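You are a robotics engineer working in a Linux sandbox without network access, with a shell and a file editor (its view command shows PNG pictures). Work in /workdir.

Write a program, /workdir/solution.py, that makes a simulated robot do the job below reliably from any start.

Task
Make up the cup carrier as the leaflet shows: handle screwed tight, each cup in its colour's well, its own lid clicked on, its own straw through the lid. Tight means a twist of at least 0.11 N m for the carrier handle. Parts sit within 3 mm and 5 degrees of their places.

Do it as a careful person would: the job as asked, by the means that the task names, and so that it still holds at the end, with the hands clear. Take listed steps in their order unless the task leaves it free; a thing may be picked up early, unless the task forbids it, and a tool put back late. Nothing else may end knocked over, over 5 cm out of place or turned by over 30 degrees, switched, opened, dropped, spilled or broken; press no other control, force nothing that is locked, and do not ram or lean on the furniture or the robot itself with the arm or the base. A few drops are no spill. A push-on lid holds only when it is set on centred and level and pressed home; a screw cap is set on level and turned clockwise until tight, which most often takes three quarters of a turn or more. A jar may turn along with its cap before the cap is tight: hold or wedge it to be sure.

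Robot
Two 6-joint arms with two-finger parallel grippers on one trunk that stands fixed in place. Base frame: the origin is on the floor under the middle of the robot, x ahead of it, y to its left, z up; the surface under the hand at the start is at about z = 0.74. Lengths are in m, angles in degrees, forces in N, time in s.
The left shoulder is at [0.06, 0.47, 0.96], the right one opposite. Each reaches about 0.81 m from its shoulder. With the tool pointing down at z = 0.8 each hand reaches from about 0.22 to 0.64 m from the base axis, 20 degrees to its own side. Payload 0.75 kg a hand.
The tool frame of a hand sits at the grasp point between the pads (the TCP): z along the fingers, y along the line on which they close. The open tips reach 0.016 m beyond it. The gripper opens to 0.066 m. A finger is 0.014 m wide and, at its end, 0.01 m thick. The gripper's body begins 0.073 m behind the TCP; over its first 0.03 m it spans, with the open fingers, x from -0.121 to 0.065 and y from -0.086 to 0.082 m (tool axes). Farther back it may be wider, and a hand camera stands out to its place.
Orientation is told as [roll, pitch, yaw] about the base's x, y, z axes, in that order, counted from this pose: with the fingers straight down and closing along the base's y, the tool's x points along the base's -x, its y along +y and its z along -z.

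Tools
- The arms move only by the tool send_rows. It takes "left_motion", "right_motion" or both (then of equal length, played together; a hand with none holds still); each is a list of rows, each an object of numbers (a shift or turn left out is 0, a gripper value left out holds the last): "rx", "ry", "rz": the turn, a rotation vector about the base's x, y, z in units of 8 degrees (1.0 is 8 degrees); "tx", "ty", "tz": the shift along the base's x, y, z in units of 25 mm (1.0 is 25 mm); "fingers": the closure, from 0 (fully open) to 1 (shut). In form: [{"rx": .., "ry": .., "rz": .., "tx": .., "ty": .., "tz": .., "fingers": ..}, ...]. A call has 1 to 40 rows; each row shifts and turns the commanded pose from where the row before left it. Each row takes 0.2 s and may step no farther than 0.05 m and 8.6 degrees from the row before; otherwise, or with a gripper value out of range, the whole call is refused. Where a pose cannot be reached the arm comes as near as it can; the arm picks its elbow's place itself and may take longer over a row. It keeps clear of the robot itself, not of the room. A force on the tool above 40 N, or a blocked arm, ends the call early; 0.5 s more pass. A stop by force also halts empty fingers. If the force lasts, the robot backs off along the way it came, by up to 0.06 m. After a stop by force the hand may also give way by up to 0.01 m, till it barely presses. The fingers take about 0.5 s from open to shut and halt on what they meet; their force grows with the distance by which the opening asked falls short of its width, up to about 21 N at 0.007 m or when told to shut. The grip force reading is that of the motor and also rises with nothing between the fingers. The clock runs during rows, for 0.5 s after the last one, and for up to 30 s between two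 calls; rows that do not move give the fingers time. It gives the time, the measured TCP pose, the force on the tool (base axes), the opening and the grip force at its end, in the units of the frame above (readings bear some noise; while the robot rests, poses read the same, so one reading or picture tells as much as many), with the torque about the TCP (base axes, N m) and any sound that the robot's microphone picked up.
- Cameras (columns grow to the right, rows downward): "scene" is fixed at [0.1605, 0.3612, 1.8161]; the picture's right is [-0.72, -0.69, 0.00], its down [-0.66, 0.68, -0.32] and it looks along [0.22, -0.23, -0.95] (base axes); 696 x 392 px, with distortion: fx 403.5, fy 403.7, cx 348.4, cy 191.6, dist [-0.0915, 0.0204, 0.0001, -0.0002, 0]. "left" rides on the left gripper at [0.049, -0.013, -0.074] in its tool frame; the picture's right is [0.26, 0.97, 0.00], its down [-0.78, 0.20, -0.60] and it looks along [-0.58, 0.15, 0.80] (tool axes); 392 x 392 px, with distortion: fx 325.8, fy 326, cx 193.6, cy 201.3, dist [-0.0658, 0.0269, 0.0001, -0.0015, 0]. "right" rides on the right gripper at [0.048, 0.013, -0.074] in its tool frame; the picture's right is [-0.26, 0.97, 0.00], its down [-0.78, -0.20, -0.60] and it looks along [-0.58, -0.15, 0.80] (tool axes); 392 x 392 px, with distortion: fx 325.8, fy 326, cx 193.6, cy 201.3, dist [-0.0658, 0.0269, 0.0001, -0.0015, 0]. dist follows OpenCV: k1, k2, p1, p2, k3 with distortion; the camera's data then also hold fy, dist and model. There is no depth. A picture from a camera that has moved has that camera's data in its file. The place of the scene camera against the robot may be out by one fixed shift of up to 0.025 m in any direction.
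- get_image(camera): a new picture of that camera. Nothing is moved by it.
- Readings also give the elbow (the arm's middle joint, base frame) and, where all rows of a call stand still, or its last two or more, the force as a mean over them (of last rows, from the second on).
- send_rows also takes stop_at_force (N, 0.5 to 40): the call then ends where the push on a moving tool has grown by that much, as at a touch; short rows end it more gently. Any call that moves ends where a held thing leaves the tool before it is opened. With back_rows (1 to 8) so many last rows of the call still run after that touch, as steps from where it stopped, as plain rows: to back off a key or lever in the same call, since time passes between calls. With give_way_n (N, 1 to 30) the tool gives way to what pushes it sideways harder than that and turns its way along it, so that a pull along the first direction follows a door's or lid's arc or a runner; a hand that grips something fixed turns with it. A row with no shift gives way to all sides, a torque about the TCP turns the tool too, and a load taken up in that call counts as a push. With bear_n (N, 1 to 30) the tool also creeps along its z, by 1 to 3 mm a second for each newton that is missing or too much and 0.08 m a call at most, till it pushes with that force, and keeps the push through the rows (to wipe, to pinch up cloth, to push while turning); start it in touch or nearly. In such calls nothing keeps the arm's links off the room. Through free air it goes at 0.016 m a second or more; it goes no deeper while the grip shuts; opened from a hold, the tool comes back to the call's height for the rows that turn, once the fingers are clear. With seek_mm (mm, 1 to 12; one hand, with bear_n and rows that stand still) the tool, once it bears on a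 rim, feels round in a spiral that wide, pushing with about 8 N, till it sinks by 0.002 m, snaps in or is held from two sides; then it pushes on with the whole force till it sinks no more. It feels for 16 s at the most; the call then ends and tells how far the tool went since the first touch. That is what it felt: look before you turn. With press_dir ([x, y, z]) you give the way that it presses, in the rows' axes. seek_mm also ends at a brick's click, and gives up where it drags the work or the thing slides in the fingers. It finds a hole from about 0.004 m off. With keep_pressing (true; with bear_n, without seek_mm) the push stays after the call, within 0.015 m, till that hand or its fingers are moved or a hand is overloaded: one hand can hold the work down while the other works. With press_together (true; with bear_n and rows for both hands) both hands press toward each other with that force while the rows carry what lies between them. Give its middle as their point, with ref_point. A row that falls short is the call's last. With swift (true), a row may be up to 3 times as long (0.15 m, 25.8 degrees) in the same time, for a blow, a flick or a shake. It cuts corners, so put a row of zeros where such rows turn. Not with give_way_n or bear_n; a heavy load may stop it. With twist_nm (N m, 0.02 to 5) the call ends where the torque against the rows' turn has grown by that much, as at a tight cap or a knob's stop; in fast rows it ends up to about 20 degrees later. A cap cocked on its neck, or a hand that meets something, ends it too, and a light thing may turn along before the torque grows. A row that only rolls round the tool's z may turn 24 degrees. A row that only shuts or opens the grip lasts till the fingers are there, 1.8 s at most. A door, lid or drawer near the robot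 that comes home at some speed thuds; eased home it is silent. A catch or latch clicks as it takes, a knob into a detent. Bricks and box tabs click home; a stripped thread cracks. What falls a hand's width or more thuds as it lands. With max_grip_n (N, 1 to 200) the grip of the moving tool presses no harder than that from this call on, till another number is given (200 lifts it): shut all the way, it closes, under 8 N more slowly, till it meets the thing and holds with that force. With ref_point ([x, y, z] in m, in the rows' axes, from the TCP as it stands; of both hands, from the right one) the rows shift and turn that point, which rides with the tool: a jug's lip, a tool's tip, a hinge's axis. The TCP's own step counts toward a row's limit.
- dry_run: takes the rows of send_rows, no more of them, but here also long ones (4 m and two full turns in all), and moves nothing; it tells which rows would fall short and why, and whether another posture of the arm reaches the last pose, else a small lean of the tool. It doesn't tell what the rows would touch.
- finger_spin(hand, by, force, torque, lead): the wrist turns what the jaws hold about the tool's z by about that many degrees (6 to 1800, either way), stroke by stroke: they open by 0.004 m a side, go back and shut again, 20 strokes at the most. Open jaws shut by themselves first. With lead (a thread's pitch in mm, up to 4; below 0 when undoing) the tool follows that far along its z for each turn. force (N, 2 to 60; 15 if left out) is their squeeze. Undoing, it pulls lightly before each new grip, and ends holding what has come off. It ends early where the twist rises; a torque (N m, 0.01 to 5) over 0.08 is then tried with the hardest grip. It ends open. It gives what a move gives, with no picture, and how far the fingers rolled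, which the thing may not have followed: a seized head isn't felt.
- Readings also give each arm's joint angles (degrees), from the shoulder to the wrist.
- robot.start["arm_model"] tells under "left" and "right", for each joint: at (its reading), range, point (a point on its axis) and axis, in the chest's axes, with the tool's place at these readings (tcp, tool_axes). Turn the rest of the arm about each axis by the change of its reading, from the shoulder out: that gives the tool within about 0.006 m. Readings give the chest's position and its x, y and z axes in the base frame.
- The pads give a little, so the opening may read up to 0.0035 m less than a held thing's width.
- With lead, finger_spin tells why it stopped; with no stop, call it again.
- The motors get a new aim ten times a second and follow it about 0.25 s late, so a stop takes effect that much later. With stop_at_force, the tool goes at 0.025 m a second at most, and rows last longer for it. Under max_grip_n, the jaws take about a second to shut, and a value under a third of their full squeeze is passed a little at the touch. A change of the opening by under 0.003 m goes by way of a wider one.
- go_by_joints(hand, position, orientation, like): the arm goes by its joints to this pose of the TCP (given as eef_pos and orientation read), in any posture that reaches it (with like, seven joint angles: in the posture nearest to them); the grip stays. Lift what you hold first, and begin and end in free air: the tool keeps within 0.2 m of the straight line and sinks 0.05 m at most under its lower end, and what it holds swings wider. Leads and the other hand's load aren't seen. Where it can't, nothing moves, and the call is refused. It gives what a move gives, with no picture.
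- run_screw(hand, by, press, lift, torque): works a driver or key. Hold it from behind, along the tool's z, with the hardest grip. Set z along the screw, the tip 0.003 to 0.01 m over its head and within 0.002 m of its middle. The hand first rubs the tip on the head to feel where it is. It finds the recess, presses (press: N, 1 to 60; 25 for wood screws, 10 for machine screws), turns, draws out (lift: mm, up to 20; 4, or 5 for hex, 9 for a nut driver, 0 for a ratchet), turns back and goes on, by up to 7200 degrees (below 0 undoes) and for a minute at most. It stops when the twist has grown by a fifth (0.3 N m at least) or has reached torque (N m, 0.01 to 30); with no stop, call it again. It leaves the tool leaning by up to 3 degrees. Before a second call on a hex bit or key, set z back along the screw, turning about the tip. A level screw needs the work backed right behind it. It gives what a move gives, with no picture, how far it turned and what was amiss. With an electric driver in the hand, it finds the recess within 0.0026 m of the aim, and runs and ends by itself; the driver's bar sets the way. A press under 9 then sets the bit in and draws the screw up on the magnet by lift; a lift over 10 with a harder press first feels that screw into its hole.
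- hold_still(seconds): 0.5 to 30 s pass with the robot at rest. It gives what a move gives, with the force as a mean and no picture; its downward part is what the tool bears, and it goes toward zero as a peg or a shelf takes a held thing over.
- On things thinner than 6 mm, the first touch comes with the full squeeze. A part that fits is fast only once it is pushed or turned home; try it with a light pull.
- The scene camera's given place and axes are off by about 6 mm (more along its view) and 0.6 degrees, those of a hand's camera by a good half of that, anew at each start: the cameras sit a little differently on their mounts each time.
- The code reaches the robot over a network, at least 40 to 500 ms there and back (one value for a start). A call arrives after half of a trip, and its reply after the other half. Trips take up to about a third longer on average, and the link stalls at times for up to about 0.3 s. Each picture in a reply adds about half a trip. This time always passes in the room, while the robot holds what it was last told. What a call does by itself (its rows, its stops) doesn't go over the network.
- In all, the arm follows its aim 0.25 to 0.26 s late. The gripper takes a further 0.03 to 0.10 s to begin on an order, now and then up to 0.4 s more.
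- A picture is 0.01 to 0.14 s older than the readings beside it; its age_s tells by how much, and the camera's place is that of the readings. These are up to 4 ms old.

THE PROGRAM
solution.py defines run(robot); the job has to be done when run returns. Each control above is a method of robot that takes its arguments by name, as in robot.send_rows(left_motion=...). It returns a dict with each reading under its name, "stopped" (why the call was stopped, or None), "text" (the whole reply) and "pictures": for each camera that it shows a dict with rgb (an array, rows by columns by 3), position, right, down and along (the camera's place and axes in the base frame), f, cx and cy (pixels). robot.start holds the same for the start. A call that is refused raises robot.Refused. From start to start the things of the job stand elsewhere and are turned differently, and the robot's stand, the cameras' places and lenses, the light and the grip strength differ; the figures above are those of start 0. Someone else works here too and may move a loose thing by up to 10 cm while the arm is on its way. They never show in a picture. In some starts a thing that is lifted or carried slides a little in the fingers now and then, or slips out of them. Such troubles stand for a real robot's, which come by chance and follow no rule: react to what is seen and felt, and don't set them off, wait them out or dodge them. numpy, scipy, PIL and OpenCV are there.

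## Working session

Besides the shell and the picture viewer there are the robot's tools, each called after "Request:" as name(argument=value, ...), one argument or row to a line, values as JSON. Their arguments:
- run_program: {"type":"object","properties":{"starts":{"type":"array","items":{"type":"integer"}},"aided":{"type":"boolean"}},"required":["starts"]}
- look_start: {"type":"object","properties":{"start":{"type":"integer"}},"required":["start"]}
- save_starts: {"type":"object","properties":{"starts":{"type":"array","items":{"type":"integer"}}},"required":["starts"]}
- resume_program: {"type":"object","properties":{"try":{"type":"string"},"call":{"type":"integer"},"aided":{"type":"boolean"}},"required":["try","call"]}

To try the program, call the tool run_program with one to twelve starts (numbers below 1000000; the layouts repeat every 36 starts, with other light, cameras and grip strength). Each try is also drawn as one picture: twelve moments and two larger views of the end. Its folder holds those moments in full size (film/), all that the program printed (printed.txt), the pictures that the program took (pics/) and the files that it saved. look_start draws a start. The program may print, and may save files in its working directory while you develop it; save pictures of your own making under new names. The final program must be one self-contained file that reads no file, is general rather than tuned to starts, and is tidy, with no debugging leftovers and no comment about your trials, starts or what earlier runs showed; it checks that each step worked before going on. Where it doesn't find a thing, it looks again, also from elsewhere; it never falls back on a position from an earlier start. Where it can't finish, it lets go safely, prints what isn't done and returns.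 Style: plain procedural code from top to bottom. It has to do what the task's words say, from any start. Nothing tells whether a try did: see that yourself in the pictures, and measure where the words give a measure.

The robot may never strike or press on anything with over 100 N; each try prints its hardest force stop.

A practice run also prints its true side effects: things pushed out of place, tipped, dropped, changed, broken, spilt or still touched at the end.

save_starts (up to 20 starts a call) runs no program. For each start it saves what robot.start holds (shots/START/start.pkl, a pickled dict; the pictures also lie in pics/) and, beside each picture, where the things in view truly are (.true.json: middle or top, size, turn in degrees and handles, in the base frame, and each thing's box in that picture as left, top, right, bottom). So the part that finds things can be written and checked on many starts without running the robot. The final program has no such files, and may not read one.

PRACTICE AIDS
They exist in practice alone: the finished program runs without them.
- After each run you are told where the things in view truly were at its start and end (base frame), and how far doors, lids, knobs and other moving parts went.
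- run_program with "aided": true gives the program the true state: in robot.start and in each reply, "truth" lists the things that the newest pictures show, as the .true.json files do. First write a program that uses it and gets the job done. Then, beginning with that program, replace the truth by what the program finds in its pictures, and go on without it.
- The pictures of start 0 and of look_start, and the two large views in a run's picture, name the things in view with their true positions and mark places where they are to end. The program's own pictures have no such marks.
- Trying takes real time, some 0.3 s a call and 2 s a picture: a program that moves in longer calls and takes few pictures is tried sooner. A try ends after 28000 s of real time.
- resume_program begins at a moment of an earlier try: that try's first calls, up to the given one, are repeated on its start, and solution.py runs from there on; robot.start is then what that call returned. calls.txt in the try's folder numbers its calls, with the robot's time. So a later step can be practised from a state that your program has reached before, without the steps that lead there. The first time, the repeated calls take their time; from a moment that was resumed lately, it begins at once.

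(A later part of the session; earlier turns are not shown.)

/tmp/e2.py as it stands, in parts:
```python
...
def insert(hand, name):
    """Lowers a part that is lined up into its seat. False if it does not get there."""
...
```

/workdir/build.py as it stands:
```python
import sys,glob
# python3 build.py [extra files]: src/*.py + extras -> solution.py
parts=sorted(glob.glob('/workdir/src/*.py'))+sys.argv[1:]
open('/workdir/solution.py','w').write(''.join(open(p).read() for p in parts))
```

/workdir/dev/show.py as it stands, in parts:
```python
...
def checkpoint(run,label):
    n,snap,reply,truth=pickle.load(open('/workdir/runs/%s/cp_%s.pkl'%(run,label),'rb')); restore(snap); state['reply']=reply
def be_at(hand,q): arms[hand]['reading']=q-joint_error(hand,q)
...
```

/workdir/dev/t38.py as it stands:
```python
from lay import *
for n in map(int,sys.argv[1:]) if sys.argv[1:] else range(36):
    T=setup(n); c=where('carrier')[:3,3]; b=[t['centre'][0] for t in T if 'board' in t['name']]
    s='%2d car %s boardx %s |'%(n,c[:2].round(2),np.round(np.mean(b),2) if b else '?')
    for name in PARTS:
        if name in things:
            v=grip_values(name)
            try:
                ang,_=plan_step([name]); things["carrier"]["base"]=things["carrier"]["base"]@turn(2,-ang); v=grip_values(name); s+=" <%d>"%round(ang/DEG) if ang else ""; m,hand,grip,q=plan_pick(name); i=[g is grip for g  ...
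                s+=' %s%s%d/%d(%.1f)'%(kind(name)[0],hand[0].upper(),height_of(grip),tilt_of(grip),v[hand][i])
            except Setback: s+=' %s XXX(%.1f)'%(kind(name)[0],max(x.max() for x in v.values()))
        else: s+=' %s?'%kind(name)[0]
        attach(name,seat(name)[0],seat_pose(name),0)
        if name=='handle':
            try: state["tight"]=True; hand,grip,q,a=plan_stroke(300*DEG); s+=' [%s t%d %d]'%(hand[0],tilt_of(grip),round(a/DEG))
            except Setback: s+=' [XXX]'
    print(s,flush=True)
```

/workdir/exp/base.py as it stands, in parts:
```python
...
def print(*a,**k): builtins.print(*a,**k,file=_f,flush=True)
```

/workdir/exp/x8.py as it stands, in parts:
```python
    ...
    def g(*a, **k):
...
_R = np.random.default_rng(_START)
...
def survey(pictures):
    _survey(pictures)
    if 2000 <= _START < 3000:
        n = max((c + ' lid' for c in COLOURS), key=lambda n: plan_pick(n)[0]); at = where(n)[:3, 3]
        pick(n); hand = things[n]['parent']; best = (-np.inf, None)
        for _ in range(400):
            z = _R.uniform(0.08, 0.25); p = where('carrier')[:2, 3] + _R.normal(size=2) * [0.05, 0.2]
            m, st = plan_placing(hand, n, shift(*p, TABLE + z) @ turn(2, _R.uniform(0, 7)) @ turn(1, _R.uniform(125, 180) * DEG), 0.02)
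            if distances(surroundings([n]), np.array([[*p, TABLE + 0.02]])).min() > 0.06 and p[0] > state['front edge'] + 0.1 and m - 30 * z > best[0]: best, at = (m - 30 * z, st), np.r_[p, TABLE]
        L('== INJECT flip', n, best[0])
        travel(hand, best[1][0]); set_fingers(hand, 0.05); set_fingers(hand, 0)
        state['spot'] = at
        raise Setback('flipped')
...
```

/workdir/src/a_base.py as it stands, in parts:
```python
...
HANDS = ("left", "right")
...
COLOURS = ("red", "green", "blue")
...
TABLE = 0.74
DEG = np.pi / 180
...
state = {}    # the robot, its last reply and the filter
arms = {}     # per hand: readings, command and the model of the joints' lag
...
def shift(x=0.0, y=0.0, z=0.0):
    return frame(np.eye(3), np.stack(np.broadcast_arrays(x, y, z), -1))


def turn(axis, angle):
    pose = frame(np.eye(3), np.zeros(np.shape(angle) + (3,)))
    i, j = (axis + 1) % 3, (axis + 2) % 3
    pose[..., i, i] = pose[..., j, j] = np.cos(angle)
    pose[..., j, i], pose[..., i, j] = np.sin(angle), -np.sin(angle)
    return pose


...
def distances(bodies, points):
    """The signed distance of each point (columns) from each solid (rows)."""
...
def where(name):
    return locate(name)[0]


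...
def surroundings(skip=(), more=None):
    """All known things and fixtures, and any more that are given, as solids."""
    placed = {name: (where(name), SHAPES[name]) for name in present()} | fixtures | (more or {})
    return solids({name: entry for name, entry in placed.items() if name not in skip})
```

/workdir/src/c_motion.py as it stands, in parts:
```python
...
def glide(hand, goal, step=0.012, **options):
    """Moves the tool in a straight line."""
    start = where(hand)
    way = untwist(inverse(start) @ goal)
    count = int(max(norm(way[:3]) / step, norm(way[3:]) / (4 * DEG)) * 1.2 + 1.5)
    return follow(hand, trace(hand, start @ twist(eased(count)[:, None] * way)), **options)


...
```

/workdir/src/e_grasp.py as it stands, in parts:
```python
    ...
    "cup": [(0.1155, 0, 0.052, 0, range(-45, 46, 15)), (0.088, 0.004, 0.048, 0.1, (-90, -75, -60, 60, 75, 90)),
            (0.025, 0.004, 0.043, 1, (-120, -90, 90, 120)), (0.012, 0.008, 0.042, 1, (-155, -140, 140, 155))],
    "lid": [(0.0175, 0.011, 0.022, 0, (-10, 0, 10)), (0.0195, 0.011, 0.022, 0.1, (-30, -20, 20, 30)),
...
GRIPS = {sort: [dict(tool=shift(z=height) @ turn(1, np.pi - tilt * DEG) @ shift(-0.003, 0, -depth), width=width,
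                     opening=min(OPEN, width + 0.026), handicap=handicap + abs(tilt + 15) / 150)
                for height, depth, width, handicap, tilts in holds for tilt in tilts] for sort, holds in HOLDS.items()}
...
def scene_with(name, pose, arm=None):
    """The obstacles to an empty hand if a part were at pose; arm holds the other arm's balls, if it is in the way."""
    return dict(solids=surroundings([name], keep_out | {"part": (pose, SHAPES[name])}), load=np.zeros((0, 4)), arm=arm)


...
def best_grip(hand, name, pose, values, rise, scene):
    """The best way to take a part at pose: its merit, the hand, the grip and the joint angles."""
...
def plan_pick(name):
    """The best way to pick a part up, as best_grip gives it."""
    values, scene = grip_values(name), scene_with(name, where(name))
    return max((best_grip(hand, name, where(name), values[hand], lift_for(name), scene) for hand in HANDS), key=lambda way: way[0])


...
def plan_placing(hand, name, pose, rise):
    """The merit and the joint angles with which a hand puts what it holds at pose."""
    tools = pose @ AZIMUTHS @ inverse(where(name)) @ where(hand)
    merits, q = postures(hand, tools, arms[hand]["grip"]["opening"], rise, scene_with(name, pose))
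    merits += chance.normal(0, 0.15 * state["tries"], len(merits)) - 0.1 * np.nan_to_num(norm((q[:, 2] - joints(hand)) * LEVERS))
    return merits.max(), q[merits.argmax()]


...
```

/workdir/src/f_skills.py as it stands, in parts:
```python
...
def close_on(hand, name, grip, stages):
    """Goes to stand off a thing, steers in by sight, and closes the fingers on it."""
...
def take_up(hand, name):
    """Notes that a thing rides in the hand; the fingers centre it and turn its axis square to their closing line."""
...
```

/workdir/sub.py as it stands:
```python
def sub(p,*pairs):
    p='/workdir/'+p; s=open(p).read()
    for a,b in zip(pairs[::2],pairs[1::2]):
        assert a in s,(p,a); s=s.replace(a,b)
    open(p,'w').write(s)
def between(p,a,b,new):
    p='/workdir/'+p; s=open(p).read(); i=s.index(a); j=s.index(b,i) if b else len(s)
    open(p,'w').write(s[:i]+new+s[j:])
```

```bash
cd /workdir; sleep 45; tail -n 3 /tmp/p1.txt | cut -c1-200; tail -n 2 /tmp/p2.txt | cut -c1-200; pkill -f t38.py; python3 - <<'E'
from sub import *
sub('src/e_grasp.py','(-155, -140, 140, 155)','(-140, -130, 130, 140, 155)')
E
python3 build.py; cd dev; cat > t56.py <<'E'
from show import *
checkpoint('030_start2032','survey'); _R=np.random.default_rng(2)
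n = max((c + ' lid' for c in COLOURS), key=lambda n: plan_pick(n)[0])
m,hand,grip,st=plan_pick(n); be_at(hand,st[0]); arms[hand]['grip']=grip; arms[hand]['gap']=.02; take_up(hand,n); be_at(hand,st[2])
best=(-np.inf,None)
for _ in range(400):
    z = _R.uniform(0.08, 0.25); p = where('carrier')[:2, 3] + _R.normal(size=2) * [0.05, 0.2]; t=_R.uniform(125, 180)
    m, st = plan_placing(hand, n, shift(*p, TABLE + z) @ turn(2, _R.uniform(0, 7)) @ turn(1, t * DEG), 0.02)
    if distances(surroundings([n]), np.array([[*p, TABLE + 0.02]])).min() > 0.06 and p[0] > state['front edge'] + 0.1 and m - 30 * z > best[0]: best = (m - 30 * z, z,p,t)
print(n,hand,best)
E
python3 t56.py
```

```text
15 car [0.44 0.17] boardx 0.42 | hL180/-30(1.4) [l t0 270] cL110/-30(1.3) cL111/-45(1.1) cL111/-45(0.8) lL24/-20(1.1) lR24/50(0.2) <120> lR24/-40(0.1) sL160/-45(1.1) sL160/45(1.1) sL160/-30(1.4)
16 car [ 0.45 -0.02] boardx 0.47 | hR180/-30(1.4) [r t30 105] cL110/-15(1.4) <40> cL111/-45(1.1) <160> cL110/-30(1.3) <120> lL24/-20(1.1) lR24/-20(1.1) <80> lR24/-30(1.0) sR160/-75(0.5) sR160/-30(1.4)
17 car [0.5  0.07] boardx 0.52 | hR181/-75(0.7) [l t30 105] cL110/-30(1.3) cL111/-45(1.1) <120> cL111/-45(1.1) <160> lL24/-20(1.1) <80> lR24/30(0.8) <120> lR24/30(0.8) <120> sR160/-45(1.3) <80> sR160/
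34 car [ 0.49 -0.01] boardx 0.47 | hR181/-45(1.3) [l t45 90] <120> cL110/-30(1.3) <120> cL87/-60(0.8) <120> cL110/-30(1.3) <120> lL24/-30(1.0) lR24/-20(0.9) <160> lR24/-20(1.1) <120> sR160/-30(1.4) <1
35 car [0.48 0.03] boardx ? | hR181/-45(1.3) [l t30 120] cL110/-30(1.3) cL110/-30(1.1) <200> cL110/-15(1.4) <80> lL24/-20(1.1) lR24/30(0.8) <160> lR24/-30(1.0) <120> sR160/-45(1.3) <120> sR160/-45(1.3
red lid left (-inf, None)
```

```bash
cd /workdir; sed -i 's/t=_R.uniform(125, 180)/t=_R.uniform(95, 130)/; s/m - 30 \* z/m - 30 * z + t \/ 5/g; s/z = _R.uniform(0.08, 0.25)/z = _R.uniform(0.05, 0.25)/' dev/t56.py; cd dev; python3 t56.py
```

```text
red lid left (np.float64(15.751620636881192), 0.10922999995674675, array([0.412, 0.159]), 95.44908827356359)
```

```bash
cd /workdir; cat > /tmp/e4.py <<'E'
import sys; sys.path.insert(0,'/workdir')
from sub import *
between('exp/x8.py','        n = max((c','        L(\'== INJECT flip\'','''        keep = GRIPS['lid']; GRIPS['lid'] = [g for g in keep if g['width'] < 0.03 and g['tool'][2, 2] > -0.8]
        n = 'red lid'; _, hand, grip, st = max((best_grip(h, n, where(n), np.zeros(3), 0.03, scene_with(n, where(n))) for h in HANDS), key=lambda w: w[0]); GRIPS['lid'] = keep
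        close_on(hand, n, grip, st); take_up(hand, n); glide(hand, shift(z=0.03) @ where(hand), free=False); best = (-np.inf, None)
        for _ in range(500):
            z = _R.uniform(0.05, 0.2); p = where('carrier')[:2, 3] + [0, 0.2] + _R.normal(size=2) * [0.05, 0.1]; t = _R.uniform(95, 145)
            m, st = plan_placing(hand, n, shift(*p, TABLE + z) @ turn(2, _R.uniform(0, 7)) @ turn(1, t * DEG), 0.02); m += t / 5 - 50 * z
            if distances(surroundings([n]), np.array([[*p, TABLE + 0.02]])).min() > 0.05 and p[0] > state['front edge'] + 0.1 and m > best[0]: best, at = (m, st, z, t), np.r_[p, TABLE]
''')
sub('exp/x8.py',"L('== INJECT flip', n, best[0])","L('== INJECT flip', n, best[0], best[2:])")
s=open('/workdir/exp/x8.py').read(); body=s[s.index("        keep = GRIPS"):s.index("        L('== INJECT flip'")]
body=body.replace("close_on(hand, n, grip, st); take_up(hand, n); glide(hand, shift(z=0.03) @ where(hand), free=False);","be_at(hand,st[0]); arms[hand]['grip']=grip; arms[hand]['gap']=.02; take_up(hand,n); be_at(hand,st[2]);")
open('/workdir/dev/t56.py','w').write("from show import *\ncheckpoint('030_start2032','survey'); _R=np.random.default_rng(2)\nif 1:\n"+body+"print(hand,grip['tool'][2,2],best[0],best[2:],at)\n")
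E
python3 /tmp/e4.py; cd dev; python3 t56.py
```

```text
left -0.766044443118978 19.27766229076996 (0.05734338377075144, 117.64404878918609) [0.48  0.307 0.74 ]
```

```bash
cd /workdir && ls && wc -l src/*.py && ls runs | tail -15
```

```text
build.py
dev
exp
kin.py
mont.py
pics
runs
shots
solution.py
src
start0
sub.py
v
   363 src/a_base.py
   468 src/b_vision.py
   335 src/c_motion.py
   205 src/d_survey.py
   206 src/e_grasp.py
   359 src/f_skills.py
   151 src/g_job.py
  2087 total
029_start70
029_start74
029_start85
030_start2032
030_start72
030_start73
030_start75
030_start76
030_start77
030_start79
030_start80
030_start81
030_start82
030_start84
030_start87
```

```bash
cd /workdir && python3 build.py dev/wrap.py exp/x8.py && python3 -c "import ast;ast.parse(open('solution.py').read())" && wc -l solution.py && cat dev/wrap.py exp/x8.py
```

```text
2255 solution.py


# ======== dev wrapper (not in the final program)
import pickle as _pk, time as _tm, builtins as _bi, traceback as _tb, copy as _cp, os as _os
np.set_printoptions(precision=2, suppress=True, linewidth=200)
_logf = None
class _Stream:
    n = 0; f = None
    def __len__(s): return s.n
    def append(s, rec):
        if s.f is None or s.f.tell() > 30e6: s.f = open('rec%04d.stream' % s.n, 'wb')
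        _pk.dump(rec, s.f); s.f.flush(); s.n += 1
_REC = _Stream()
_TRUTH = {}
_SEEN = {}
_T0 = _tm.time()
def L(*a):
    global _logf
    if _logf is None: _logf = open('log.txt', 'w')
    _bi.print('[%d %.0fs]' % (len(_REC), _tm.time() - _T0), *a, file=_logf, flush=True)
def snapshot():
    return _cp.deepcopy(dict(state={k: v for k, v in state.items() if k not in ('robot', 'reply')}, arms=arms, things=things, fixtures=fixtures, keep_out=keep_out))
class _Robot:
    def __init__(s, robot): s.r = robot; s.start = robot.start; s.Refused = robot.Refused
    def __getattr__(s, name):
        def f(**k):
            r = getattr(s.r, name)(**k)
            rec = dict(name=name, k=k, r={a: b for a, b in r.items() if a != 'text'}, text=r.get('text', '')[-400:])
            if name == 'get_image': rec['snap'] = snapshot()
            _REC.append(rec)
            if name == 'get_image':
                for t in r.get('truth', []): _TRUTH.setdefault(t['name'], []).append((len(_REC), t))
            if r.get('stopped'): L('STOP', r['stopped'])
            if r.get('heard'): L('HEARD', r['heard'])
            hard = r.get('hardest press of base, trunk or arm so far')
            if hard and hard != _SEEN.get('hard'): L('ARMPRESS', hard); _SEEN['hard'] = hard
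            return r
        return f
_TN = {'carrier': 'cup carrier', 'handle': 'carrier handle', 'cup': 'juice cup', 'lid': 'cup lid', 'straw': 'cup straw', 'tray': 'scrap tray'}
_HALF = {'carrier': .023, 'handle': .1, 'cup': .059, 'lid': .011, 'straw': .0875, 'tray': .015}
def truth_error(name):
    if kind(name) not in _HALF: return ''
    T = where(name); c = put(T, np.array([[0, 0, _HALF[kind(name)]]]))[0]
    tilt = np.degrees(np.arccos(np.clip(T[2, 2], -1, 1)))
    l = _TRUTH.get(_TN[kind(name)], [])
    if not l: return '%s tilt %.1f' % (c * 1e3, tilt)
    n, t = min(l, key=lambda e: norm(np.array(e[1]['centre']) - c) + 0.0005 * min(len(_REC) - e[0], 30))
    return '%s err %s tilt %.1f/%s yaw %s age %d' % ((c * 1e3).round(1), ((c - t['centre']) * 1e3).round(1), tilt, t['tilt'], t['yaw'], len(_REC) - n)
def report():
    for name in present(): L('  ', name, things[name]['parent'], truth_error(name))
_observe = observe
def observe(name, picture, *a):
    r = _observe(name, picture, *a)
    if r is not None: L('    obs', picture['camera'][:5], name, r, '%.2f/%d' % _LASTFIT[0], truth_error(name))
    return r
_fit = fit
_LASTFIT = [(0, 0)]
def fit(*a):
    r = _fit(*a); _LASTFIT[0] = (r['share'], r['seen']); return r
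_follow = follow
def follow(hand, path, free=True, **o):
    r = _follow(hand, path, free, **o)
    L('  move', hand, len(path), 'err', (where(hand) - tool(hand, path[-1]))[:3, 3] * 1e3, 'dq', (joints(hand) - path[-1]) / DEG, 'q', (joints(hand) / DEG).round(), 'F', state['reply'][hand + '_contact_force'])
    return r
def wrapped(job):
    def run(robot):
        global _T0
        _T0 = _tm.time()
        try: job(_Robot(robot))
        except Exception:
            L(_tb.format_exc()); _bi.print(_tb.format_exc()[-600:])
        report(); checkpoint('end'); _REC.append(dict(name='end', snap=snapshot(), start=robot.start))
        import resource; L('peak MB', resource.getrusage(resource.RUSAGE_SELF).ru_maxrss // 1024, 'cpu', _tm.process_time())
    return run
def checkpoint(label):
    "save the state so that a later try can resume here"
    L('CHECKPOINT', label, 'call', _BASE[0] + len(_REC))
    _pk.dump((_BASE[0] + len(_REC), snapshot(), state['reply'], _TRUTH), open('cp_%s.pkl' % label, 'wb'))
_BASE = [0]
def resume(robot, path):
    n, snap, reply, truth = _pk.load(open(path, 'rb')); _BASE[0] = n
    for k, t in (('state', state), ('arms', arms), ('things', things), ('fixtures', fixtures), ('keep_out', keep_out)): t.clear(); t.update(snap.get(k, {}))
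    state.update(robot=robot, reply=reply); note(robot.hold_still(seconds=0.5))
    _TRUTH.update({k: [(0, t) for _, t in l[-8:]] for k, l in truth.items()})
def rel(name, base):
    T = inverse(where(base)) @ where(name)
    return '%s in %s: %s tilt %.1f' % (name, base, (T[:3, 3] * 1e3).round(1), np.degrees(np.arccos(min(T[2, 2], 1))))
def status(hand):
    r = state['reply']
    return '%s gap %.1f grip %.1f F %s T %s' % (hand, r[hand + '_finger_gap'] * 1e3, r[hand + '_grasp_force'], r[hand + '_contact_force'], r[hand + '_torque'])
_set_fingers = set_fingers
def set_fingers(hand, gap):
    _set_fingers(hand, gap); L('  fingers', gap, status(hand))
def _logged(name, after):
    f = globals()[name]
    def g(*a, **k):
        try: r = f(*a, **k)
        except Setback as e:
            if not getattr(e, 'told', 0): L('== SETBACK in', name, e); e.told = 1
            raise
        except Exception as e:
            if not getattr(e, 'told', 0): L('== Error in', name, repr(e)); L(_tb.format_exc()); e.told = 1
            raise
        s = after(r, *a)
        if s: L('==', name, s)
        return r
    globals()[name] = g
def _grip(g): return 'h%.0f t%.0f' % (1e3 * put(g['tool'], np.array([[.003, 0, .006]]))[0, 2], np.degrees(np.arctan2(g['tool'][0, 2], -g['tool'][2, 2])))
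_logged('survey', lambda r, *a: (report(), checkpoint('survey')) and 'missing %s' % [n for n in PARTS if n not in things])
_logged('plan_step', lambda r, *a: '%.0f %s' % (r[0] / DEG, r[1]))
_logged('plan_stroke', lambda r, *a: '%s %s q %s %.0f' % (r[0], _grip(r[1]), (r[2][0] / DEG).round(), r[3] / DEG))
_logged('stroke', lambda r, *a: 'along %.0f pried %d total %.0f %s | %s' % (r[0] / DEG, r[1], state['screwed'] / DEG, rel('handle', 'carrier'), truth_error('carrier')))
_logged('close_on', lambda r, h, n, g, st: '%s %s %s gap %.1f q %s' % (h, n, _grip(g), arms[h]['gap'] * 1e3, (joints(h) / DEG).round()) if things[n]['parent'] != 'carrier' else '')
_logged('hover', lambda r, h, n: '%s q %s' % (rel(n, seat(n)[0]), (joints(h) / DEG).round()))
_logged('lower', lambda r, h, n, above: '%.1f: %.1f %s' % (above * 1e3, r * 1e3, rel(n, seat(n)[0])))
_logged('press', lambda r, h, n, f: '%.1f %s' % (height(n) * 1e3, rel(n, seat(n)[0])))
_logged('install', lambda r, h, n, st: 'DONE %s | %s' % (rel(n, seat(n)[0]), truth_error(n)))
_logged('put_down', lambda r, h, n, st: truth_error(n))
_logged('hand_over', lambda r, h, n, *a: truth_error(n))
_logged('look_again', lambda r, *a: report() or 'missing %s done %d' % ([n for n in PARTS if n not in things], len(state['done'])))
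for _n in ('work', 'free_hand', 'pick', 'calibrate'): _logged(_n, lambda *a: '')
_ease_off = ease_off
def ease_off(hand):
    L('=  before easing', status(hand)); _ease_off(hand)
# ---- injected troubles for start numbers 1000..1999
_START = int(_os.getcwd().split('start')[-1]) if '_start' in _os.getcwd() else 0
_R = np.random.default_rng(_START)
_DROP = list(_R.choice(PARTS, 2, replace=False)) if 1000 <= _START < 2000 else []
_MOVE = list(_R.choice(PARTS[:7], 1)) if 1000 <= _START < 2000 else []
_SHIFT = list(_R.choice(PARTS, 1)) if 1000 <= _START < 2000 else []
_send = send
def send(hand, poses, **o):
    n = load(hand)
    if n in _DROP and len(poses) > 14:
        _DROP.remove(n); k = int(_R.integers(3, len(poses) - 4)); _send(hand, poses[:k])
        L('== INJECT drop', n, (where(n)[:3, 3] * 1e3).round())
        _set_fingers(hand, arms[hand]['gap'] + 0.02); _set_fingers(hand, 0)
        for h in HANDS: arms[h]['in_step'] = False
        return 'held thing left the tool (injected)'
    return _send(hand, poses, **o)
_pick = pick
def pick(name):
    for todo, n in ((_MOVE, name), (_SHIFT, 'carrier')):
        if name in todo:
            todo.remove(name)
            for _ in range(100):
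                d = _R.normal(size=2); d *= _R.uniform(0.03, 0.1 if n != 'carrier' else 0.06) / norm(d)
                c = (where(n) @ SHAPES[n][0]['centre'])[:3, 3]
                T = shift(*(c[:2] + d)) @ turn(2, _R.uniform(-.4, .4)) @ shift(*-c[:2]) @ where(n)
                if distances(surroundings([n, *(state['done'] if n == 'carrier' else [])]), (T @ SHAPES[n][0]['centre'])[None, :3, 3]).min() > (0.1 if n == 'carrier' else 0.06) and c[0] + d[0] > state['front edge'] + 0.08:
                    things[n]['base'] = T; L('== INJECT move', n, (d * 1e3).round()); break
    return _pick(name)
_survey = survey
def survey(pictures):
    _survey(pictures)
    if 2000 <= _START < 3000:
        keep = GRIPS['lid']; GRIPS['lid'] = [g for g in keep if g['width'] < 0.03 and g['tool'][2, 2] > -0.8]
        n = 'red lid'; _, hand, grip, st = max((best_grip(h, n, where(n), np.zeros(3), 0.03, scene_with(n, where(n))) for h in HANDS), key=lambda w: w[0]); GRIPS['lid'] = keep
        close_on(hand, n, grip, st); take_up(hand, n); glide(hand, shift(z=0.03) @ where(hand), free=False); best = (-np.inf, None)
        for _ in range(500):
            z = _R.uniform(0.05, 0.2); p = where('carrier')[:2, 3] + [0, 0.2] + _R.normal(size=2) * [0.05, 0.1]; t = _R.uniform(95, 145)
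            m, st = plan_placing(hand, n, shift(*p, TABLE + z) @ turn(2, _R.uniform(0, 7)) @ turn(1, t * DEG), 0.02); m += t / 5 - 50 * z
            if distances(surroundings([n]), np.array([[*p, TABLE + 0.02]])).min() > 0.05 and p[0] > state['front edge'] + 0.1 and m > best[0]: best, at = (m, st, z, t), np.r_[p, TABLE]
        L('== INJECT flip', n, best[0], best[2:])
        travel(hand, best[1][0]); set_fingers(hand, 0.05); set_fingers(hand, 0)
        state['spot'] = at
        raise Setback('flipped')
run = wrapped(run)
```

```bash
cd /workdir && cat src/f_skills.py src/g_job.py
```

```text
# ---------------------------------------------------------------- fine moves

def onto(name, target):
    """The pose of a thing brought onto the foot and axis of target, turned no more than needed."""
    relative = inverse(target) @ where(name)
    return target @ inverse(pointing(relative[:3, 2], np.zeros(3))) @ frame(relative[:3, :3], np.zeros(3))


def tool_for(name, pose):
    """The tool pose that takes a held thing to pose."""
    return pose @ inverse(where(name)) @ where(things[name]["parent"])


def settle(hand, goal, key):
    """Glides to goal, and corrects until a point that rides with the tool, now at key, is about there."""
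    key = inverse(where(hand)) @ key[:, 3]
    for attempt in range(4):
        glide(hand, goal)
        miss = norm((where(hand) - goal) @ key * [1, 1, 0.5, 0])
        if miss < 0.0014:
            return
        if miss > 0.006 and attempt:
            raise Setback(f"something is in the way of the {hand} hand")


def leaning(hand, q, force, point):
    """The joint angles to aim for, so that an arm that is held at q presses down with force at point."""
    return q - force * np.r_[UP, np.cross(point, UP)] @ screws(links(hand, q)) / STIFFNESS


def press(hand, name, force):
    """Presses a held part down on what it stands on, and eases off again."""
    start = joints(hand)
    follow(hand, start + eased(4)[:, None] * (leaning(hand, start, force, where(name)[:3, 3]) - start), free=False)
    ease_off(hand)


def ease_off(hand):
    send(hand, [command_for(hand, arms[hand]["reading"], 0)])


def grip_doubt(name, scale):
    """The covariance of a held thing that may have slid and swivelled between the pads."""
    pads = inverse(where(name)) @ where(things[name]["parent"]) @ shift(0.003, 0, 0.006)
    return spread(np.array([0.0015, 0.0004, 0.0015]) * scale, np.array([0.7, 2, 0.7]) * scale, pads) + wobble(name, 0, 0)


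def inspect(hand, doubts, name, base, tolerance, sightings=1):
    """Looks from both hands, and moves the other one round until it is known within tolerance how name stands against base.

    doubts holds the things to look for, with how far each may have moved. A hand sees too little of what it holds itself.
    """
    seen, derivative = dict.fromkeys(doubts, 0), offset_derivative(name, base, where(name))
    target = where(name)[:3, 3] + UP * (STRAW - 0.03 if kind(name) == "straw" and name in state["done"] else 0)
    for look in range(7):
        viewer = OTHER[hand] if look else hand
        if look > 1 and not go_to_view(viewer, target, list(doubts), derivative):
            break
        picture = shoot(viewer + " camera")
        retrace_carrier([picture], wobble("carrier", 0.03, 20))
        if "carrier" not in doubts:
            observe("carrier", picture)
        for each in doubts:
            verdict = None if each == load(viewer) else retrace(each, picture, doubts[each])
            seen[each] = max(seen[each] + VOTES[verdict], 0)
        if all(seen.values()) and seen[name] >= sightings and (doubt_of(derivative, state["P"]) < tolerance or look >= 4):
            return
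    if not all(seen.values()):
        raise Setback(f"the {min(seen, key=seen.get)} is not where it should be")


# ---------------------------------------------------------------- taking, passing on and putting down

def holds(hand):
    return abs(arms[hand]["gap"] - arms[hand]["grip"]["width"] + 0.002) < 0.0055


def close_on(hand, name, grip, stages):
    """Goes to stand off a thing, steers in by sight, and closes the fingers on it."""
    planned, goal = where(name), tool(hand, stages[0])
    arms[hand]["grip"] = grip
    set_fingers(hand, grip["opening"])
    travel(hand, stages[4])
    spot = np.r_[0, 0, (inverse(planned) @ goal)[2, 3], 1]
    moving = "carrier" if things[name]["parent"] == "carrier" else name
    loosen(moving, wobble(moving, 0.003, 1.5))
    for back in (0.03, 0):
        picture = shoot(hand + " camera")
        seen = {each: observe(each, picture) for each in present() if each != name}
        seen[name] = retrace(name, picture, wobble(name, 0.01, 8))
        if seen[name] is False or back and not (seen[name] or seen[moving]) or norm((where(name) - planned) @ spot) > 0.015:
            raise Setback(f"the {name} is not where it was")
        if kind(name) == "lid" and things[name]["parent"] is None and wrong_way_up(name, picture):
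            attach(name, None, where(name) @ TURNED_OVER, wobble(name, 0.002, 2))
            raise Setback(f"the {name} lies the other way up")
        tilt = pointing(inverse(planned)[:3, :3] @ where(name)[:3, 2], np.zeros(3))
        aim = frame(planned[:3, :3], (where(name) @ spot)[:3]) @ tilt @ shift(z=-spot[2]) @ inverse(planned) @ goal
        settle(hand, aim @ shift(z=-back), where(hand))
    set_fingers(hand, 0)
    if not holds(hand):
        raise Setback(f"the {hand} hand did not get hold of the {name}")


def take_up(hand, name):
    """Notes that a thing rides in the hand; the fingers centre it and turn its axis square to their closing line."""
    pose = inverse(where(hand)) @ where(name)
    axis = pose[:3, 2] * [1, 0, 1]
    pose = frame(pose[:3, :3], pose[:3, 3] * [1, 0, 1]) @ pointing(axis @ pose[:3, :3], np.zeros(3))
    attach(name, hand, where(hand) @ pose, 0)
    arms[hand]["attempts"] = 0
    loosen(name, grip_doubt(name, 1))


def release(hand):
    """Opens the fingers and backs the hand off."""
    set_fingers(hand, arms[hand]["grip"]["opening"])
    glide(hand, where(hand) @ shift(z=-BACK), free=False)
    arms[hand]["plans"] = []


def pick(name):
    merit, hand, grip, stages = plan_pick(name)
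    if merit == -np.inf:
        raise Setback(f"no hand can take the {name} to its place")
    rise = lift_for(name)
    park(OTHER[hand])
    close_on(hand, name, grip, stages)
    take_up(hand, name)
    glide(hand, shift(z=rise) @ where(hand), free=False)


def hand_over(giver, name, presenting, grip, stages):
    taker = OTHER[giver]
    park(taker)
    travel(giver, presenting[0])
    loosen(name, grip_doubt(name, 1))
    close_on(taker, name, grip, stages)
    take_up(taker, name)
    release(giver)
    park(giver)


def put_down(hand, name, stages):
    """Sets a held part on the table, or on a board if there is one."""
    park(OTHER[hand])
    travel(hand, stages[2])
    for depth in (0, BOARD):
        goal = shift(z=-depth) @ tool(hand, stages[0])
        glide(hand, goal, 0.006, free=False)
    ease_off(hand)
    attach(name, None, where(name), wobble(name, 0.003, 3))
    release(hand)
    glance(hand)


# ---------------------------------------------------------------- seating

RIM = {"handle": STUD_TOP - PLATE, "cup": WELL_TOP - PLATE, "lid": 0.0063, "straw": CUP + LID - 0.01}    # heights over the seat
HOVER = 0.01    # over that rim, while lining up
PLAY = {"handle": ([0.0005, 0.0005, 0.002], 0.5), "cup": ([0.001, 0.001, 0.0007], 0.4),
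        "lid": ([0.0003, 0.0003, 0.0007], 0.3), "straw": ([0.0005, 0.0005, 0.001], 1.5)}    # in the seat: m and degrees


def height(name):
    return (inverse(seat_pose(name)) @ where(name))[2, 3]


def over_seat(name, above):
    """The tool pose that holds a part on its seat's axis, this far above the seat."""
    return tool_for(name, onto(name, seat_pose(name) @ shift(z=above)))


def take_aim(hand, name, slip):
    """Finds out how a held part, which may have slipped a little, stands to its seat."""
    base = seat(name)[0]
    loosen(name, grip_doubt(name, slip))
    loosen("carrier", wobble("carrier", 0.002, 1))
    planned = seat_pose(name)
    inspect(hand, {base: wobble(base, 0.003, 2), name: grip_doubt(name, 8)}, name, base, 0.001, sightings=2)
    if norm((seat_pose(name) - planned)[:3, 3]) > 0.012:
        raise Setback("the carrier has moved")


def hover(hand, name):
    """Brings a held part right over its seat."""
    for _ in range(3):
        settle(hand, over_seat(name, RIM[kind(name)] + HOVER), where(name))
        glance(OTHER[hand])
        if norm((inverse(seat_pose(name)) @ where(name))[:2, 3]) < 0.0016:
            return


def lower(hand, name, above):
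    """Leads a held part down its seat's axis; gives the height at which it ends."""
    glide(hand, over_seat(name, above), 0.006, free=False)
    return height(name)


def threaded(hand, name):
    """Whether the other hand's camera agrees that a held straw has gone into the lid's hole; it slides easily in the fingers."""
    loosen(name, grip_doubt(name, 1))
    if retrace(name, shoot(OTHER[hand] + " camera"), grip_doubt(name, 8)) is False:
        return False
    at_rim = inverse(seat_pose(name)) @ where(name) @ shift(z=RIM["straw"] - height(name))
    return height(name) < RIM["straw"] - 0.004 and norm(at_rim[:2, 3]) < 0.005


def insert(hand, name):
    """Lowers a part that is lined up into its seat. False if it does not get there."""
    sort = kind(name)
    if sort == "lid":
        state["clicked"] = False
        if any(lower(hand, name, above) < 0.0045 for above in (0.001, -0.001)):
            press(hand, name, 18)
        return state["clicked"]
    if not any(lower(hand, name, RIM[sort] - depth) < RIM[sort] - 0.0045 for depth in (0.009, 0.012)):
        return False
    if sort == "handle":
        press(hand, name, 6)
        return True
    if sort == "cup":
        lower(hand, name, 0)
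        ease_off(hand)
        return height(name) < 0.012
    if not threaded(hand, name):
        return False
    settle(hand, over_seat(name, 0.002), where(name))    # a straw stays as slanted as it is let go
    return threaded(hand, name)


def seated(name):
    """Whether a part is in its seat. The handle may still ride high on its thread; a lid must have clicked."""
    if name not in things or seat(name)[0] not in things or things[name]["parent"] in HANDS:
        return False
    if kind(name) == "lid" and name not in state["done"]:
        return False
    if name == "handle" and state["screwed"] > np.pi:
        return True
    middle = shift(z=0.01) if name == "handle" else SHAPES[name][0]["centre"]
    offset = inverse(seat_pose(name) @ middle) @ where(name) @ middle
    aside, degrees = (0.004, 4) if kind(name) == "straw" else (0.007, 8)    # only a straw has room to stand a little wrong
    return norm(offset[:2, 3]) < aside and abs(offset[2, 3]) < 0.011 and offset[2, 2] > np.cos(degrees * DEG)


def fasten(name):
    """Notes that a part sits in its seat, within the play that it has there."""
    metres, degrees = PLAY[kind(name)]
    doubt = spread(np.array(metres), np.array([degrees, degrees, 15 * (name == "handle")]), shift(z=RIM[kind(name)]))
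    proud = max(THREAD - state["screwed"], 0) * PITCH / (2 * np.pi) if name == "handle" else 0
    attach(name, seat(name)[0], onto(name, seat_pose(name) @ shift(z=proud)), doubt)


def install(hand, name, stages):
    """Puts a held part in its seat, lets go and checks how it sits."""
    base = seat(name)[0]
    park(OTHER[hand])
    arms[hand].update(plans=list(stages), attempts=arms[hand]["attempts"] + 1)
    travel(hand, stages[2])
    for attempt in range(6):
        take_aim(hand, name, 0.7 if attempt else 1.5)
        hover(hand, name)
        if insert(hand, name):
            break
        lower(hand, name, RIM[kind(name)] + HOVER)
    else:
        raise Setback(f"the {name} does not go into its place")
    fasten(name)
    state["done"].add(name)
    release(hand)
    loosen("carrier", wobble("carrier", 0.002, 1))
    inspect(hand, {name: wobble(name, 0.006, 4)}, name, base, 0.0015 if kind(name) == "straw" else 0.003)
    if not seated(name):
        raise Setback(f"the {name} does not sit right")
    glance(OTHER[hand])


# ---------------------------------------------------------------- screwing

PITCH = 0.0013
THREAD = 1080 * DEG
BEARING = 5    # N on the handle, so that the table holds the carrier with well over the twist that is asked for
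RELIEF = 4     # N of the carrier's weight that the hand takes in order to turn it


def twirl(hand, angle, force, aside=(0, 0), twist_nm=2):
    """Turns the knob clockwise, bearing down on it with force; gives the reason if that was stopped."""
    knob = where(hand) @ (inverse(where(hand)) @ where("handle") @ [0, 0, KNOB, 1] * [1, 0, 1, 1])
    shares = eased(int(angle / (5 * DEG)) + 2)
    way = np.r_[aside, 0 if state["tight"] else -angle * PITCH / (2 * np.pi)]
    path = trace(hand, shift(*(knob[:3] + np.outer(shares, way)).T) @ turn(2, -angle * shares) @ shift(*-knob[:3]) @ where(hand))
    return follow(hand, [leaning(hand, q, force, knob[:3]) for q in path], free=False, twist_nm=twist_nm)


def clockwise(before, after, about):
    """The clockwise turn from one pose to another that lies nearest to about."""
    turned = -untwist(after @ inverse(before))[5]
    return (turned - about + np.pi) % (2 * np.pi) + about - np.pi


def read_carrier(hand):
    """Looks until it is known how the carrier is turned."""
    balance = 0
    for look in range(6):
        turning = locate("carrier")[1][5:]
        if look > 1:
            go_to_view(hand, where("carrier")[:3, 3] + 0.05 * UP, ["carrier"], turning, 0.25, 0.45)
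        picture = shoot("scene camera" if look == 1 else hand + " camera")
        retrace_carrier([picture], wobble("carrier", 0.015, 30 + 8 * look))
        balance = max(balance, 0) + sum(VOTES[observe(name, picture)] for name in assembly())
        if look and balance > 0 and doubt_of(turning, state["P"]) < DEG:
            return
    raise Setback("the carrier is not where it should be")


def stroke(most):
    """Turns the handle clockwise once; gives how far the carrier turned along, and whether the knob pried the fingers apart."""
    hand, grip, stages, angle = plan_stroke(most)
    park(OTHER[hand])
    close_on(hand, "handle", grip, stages)
    start, before, gap = where(hand), where("carrier"), arms[hand]["gap"]
    if state["tight"]:
        twirl(hand, angle, -RELIEF, aside=(state["home"] - before[:2, 3]).clip(-0.01, 0.01))
    elif state["screwed"] + angle < THREAD - 30 * DEG:
        twirl(hand, angle, BEARING)
    elif twirl(hand, angle, BEARING, twist_nm=0.2) and holds(hand):
        twirl(hand, 13 * DEG, BEARING)    # a stop pulls the hand back, so a plain turn comes last
    angle, pried = clockwise(start, where(hand), angle / 2), arms[hand]["gap"] > gap + 0.0008 or not holds(hand)
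    state["screwed"] += angle
    handle = inverse(before) @ where("handle") @ turn(2, -angle)
    attach("carrier", None, before @ turn(2, -angle * state["tight"]), wobble("carrier", 0.005, 4))
    ease_off(hand)
    release(hand)
    read_carrier(hand)
    along = clockwise(before, where("carrier"), angle / 2)
    state["screwed"] -= along
    attach("handle", "carrier", where("carrier") @ turn(2, along) @ handle, 0)
    fasten("handle")
    return along, pried


def screw_tight():
    """Turns the handle until it takes the carrier along or twists in the fingers; again and again if that comes early."""
    resisted = 0
    for _ in range(25):
        run_in = THREAD - 60 * DEG - state["screwed"]
        along, pried = stroke(min(run_in, 300 * DEG) if run_in > 45 * DEG else 135 * DEG)
        resisted = resisted + 1 if along > 8 * DEG or pried else 0
        if resisted >= (1 if state["screwed"] > THREAD - 20 * DEG else 3):
            state["tight"] = True
            return
    raise Setback("the handle does not come tight")


def turn_carrier(angle):
    for _ in range(8):
        if angle > 20 * DEG:
            angle -= stroke(angle)[0]


# ---------------------------------------------------------------- taking stock again

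def free_hand(hand):
    """After a setback, lifts what the hand still holds, or else opens it and backs it off."""
    if load(hand) and not holds(hand):
        del things[load(hand)]
        state["spot"] = where(hand)[:3, 3]
    if load(hand) and arms[hand]["plans"]:
        glide(hand, shift(z=max(DROP[kind(load(hand))] - height(load(hand)), 0)) @ where(hand), free=False)
    elif not load(hand) and "grip" in arms[hand] and arms[hand]["gap"] < arms[hand]["grip"]["opening"] - 0.004:
        release(hand)
    arms[hand]["plans"] = []


def check_places(pictures):
    """Finds the carrier again if it has moved, and forgets the loose things that most pictures do not show where they were."""
    retrace_carrier(pictures, wobble("carrier", 0.07, 60))
    gone = []
    for name in present():
        if name in state["done"]:
            fasten(name)
        else:
            loosen(name, wobble(name, 0.002, 1))
        if sum(VOTES[observe(name, picture)] for picture in pictures) < 0 and name != "carrier" and things[name]["parent"] not in HANDS:
            gone.append(name)
    for name in reversed(gone):
        if all(things[other]["parent"] != name for other in present()) and not (name == "handle" and state["screwed"] > np.pi):
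            del things[name]


def look_again(spot):
    """Looks round spot, then ever wider until all parts are found, and notes which of them are in place."""
    hands = [hand for hand in HANDS if not load(hand)]
    for hand in hands:
        park(hand)
    keep_out["unknown"] = block((0.2, 2), (-2, 2), TABLE + 0.21)
    pictures = []
    try:
        for radius, count in ((0.08, 2), (0.2, 3), (0.4, 5)):
            spots = chance.normal([*spot[:2], TABLE + 0.05], [radius / 2, radius, 0.04], (100, 3)).clip((0.25, -0.55, TABLE), (0.8, 0.8, 1))
            for hand in hands:
                look_around(hand, spots, pictures, count)
                park(hand)
            pictures.append(shoot("scene camera"))
            check_places(pictures)
            take_stock(["tray"] + PARTS, pictures)
            if all(name in things for name in PARTS):
                break
    finally:
        del keep_out["unknown"]
    note_rack()
    state["done"] = {name for name in PARTS if seated(name)}
    for name in PARTS:
        parent = seat(name)[0] if name in state["done"] else None
        if name in things and things[name]["parent"] not in (parent, *HANDS):
            attach(name, parent, where(name), wobble(name, 0.002, 1.5))


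# ---------------------------------------------------------------- the job

def due():
    """The parts that are still to be mounted in the first open step of the leaflet."""
    return next(filter(None, ([name for name in step if name not in state["done"]] for step in STEPS)), [])


def deliver(hand, name):
    """Mounts a held part; if this grip will not do, passes it to the other hand or puts it down."""
    if name in due() and arms[hand]["attempts"] < 3:
        merit, stages = plan_placing(hand, name, seat_pose(name), DROP[kind(name)])
        if merit > -1.5 - state["tries"]:
            return install(hand, name, stages)
    state["tries"] += 1
    values = grip_values(name)[OTHER[hand]]
    merit, stages = plan_put_down(hand, name, values, np.pi / 2 if kind(name) == "straw" else 0)
    merit -= 20 * (name == "handle")    # it topples easily
    if merit < -2:
        other_merit, *plan = plan_handover(hand, name, values)
        if other_merit - 2 > merit:
            return hand_over(hand, name, *plan)
    if stages is None:
        raise Setback(f"there is no room to put the {name} down")
    return put_down(hand, name, stages)


def work():
    """Takes the next step. False if none is left."""
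    state["spot"] = where("carrier")[:3, 3]
    for hand in HANDS:
        if load(hand):
            deliver(hand, load(hand))
            return True
    if "handle" in state["done"] and not state["tight"]:
        screw_tight()
    elif due():
        names = [name for name in due() if name in things]
        if not names:
            raise Setback(f"the {due()[0]} is not to be seen")
        for name in names:
            if kind(name) == "straw" and where(name)[2, 2] < 0.5 and chance.random() < 0.5:    # either end will do for its top
                attach(name, None, where(name) @ shift(z=STRAW) @ turn(0, np.pi), wobble(name, 0.002, 2))
        angle, name = plan_step(names)
        turn_carrier(angle)
        state["spot"] = where(name)[:3, 3]
        pick(name)
    else:
        look_again(state["spot"])
        return bool(due())
    return True


def leave():
    """Puts down whatever is still held, and takes both arms away."""
    for hand in HANDS:
        try:
            free_hand(hand)
            for tilt in np.array([0, 90, 45, 135, 180]) * DEG:
                if (name := load(hand)) and (kind(name) != "straw" or tilt):
                    stages = plan_put_down(hand, name, np.full(len(GRIPS[kind(name)]), -np.inf), tilt)[1]
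                    if stages is not None:
                        put_down(hand, name, stages)
            park(hand)
        except Exception as setback:
            print(f"While leaving: {setback}")


def run(robot):
    begin(robot)
    upset, progress = False, 0
    for _ in range(80):
        try:
            if "places" not in state:
                survey(calibrate())
            elif upset:
                for hand in HANDS:
                    free_hand(hand)
                look_again(state["spot"])
            upset = False
            if not work():
                break
        except Exception as setback:    # whatever went wrong, the arms must not be left at work
            print(f"Setback: {setback}")
            upset, state["tries"] = True, state["tries"] + 1
        if len(state["done"]) > progress:
            progress, state["tries"] = len(state["done"]), 0
        if state["tries"] > 7:
            break
    leave()
    undone = [name for name in PARTS if name not in state["done"] or name == "handle" and not state["tight"]]
    print("Not done: " + ", ".join(undone) if undone else "The carrier is made up.")
```

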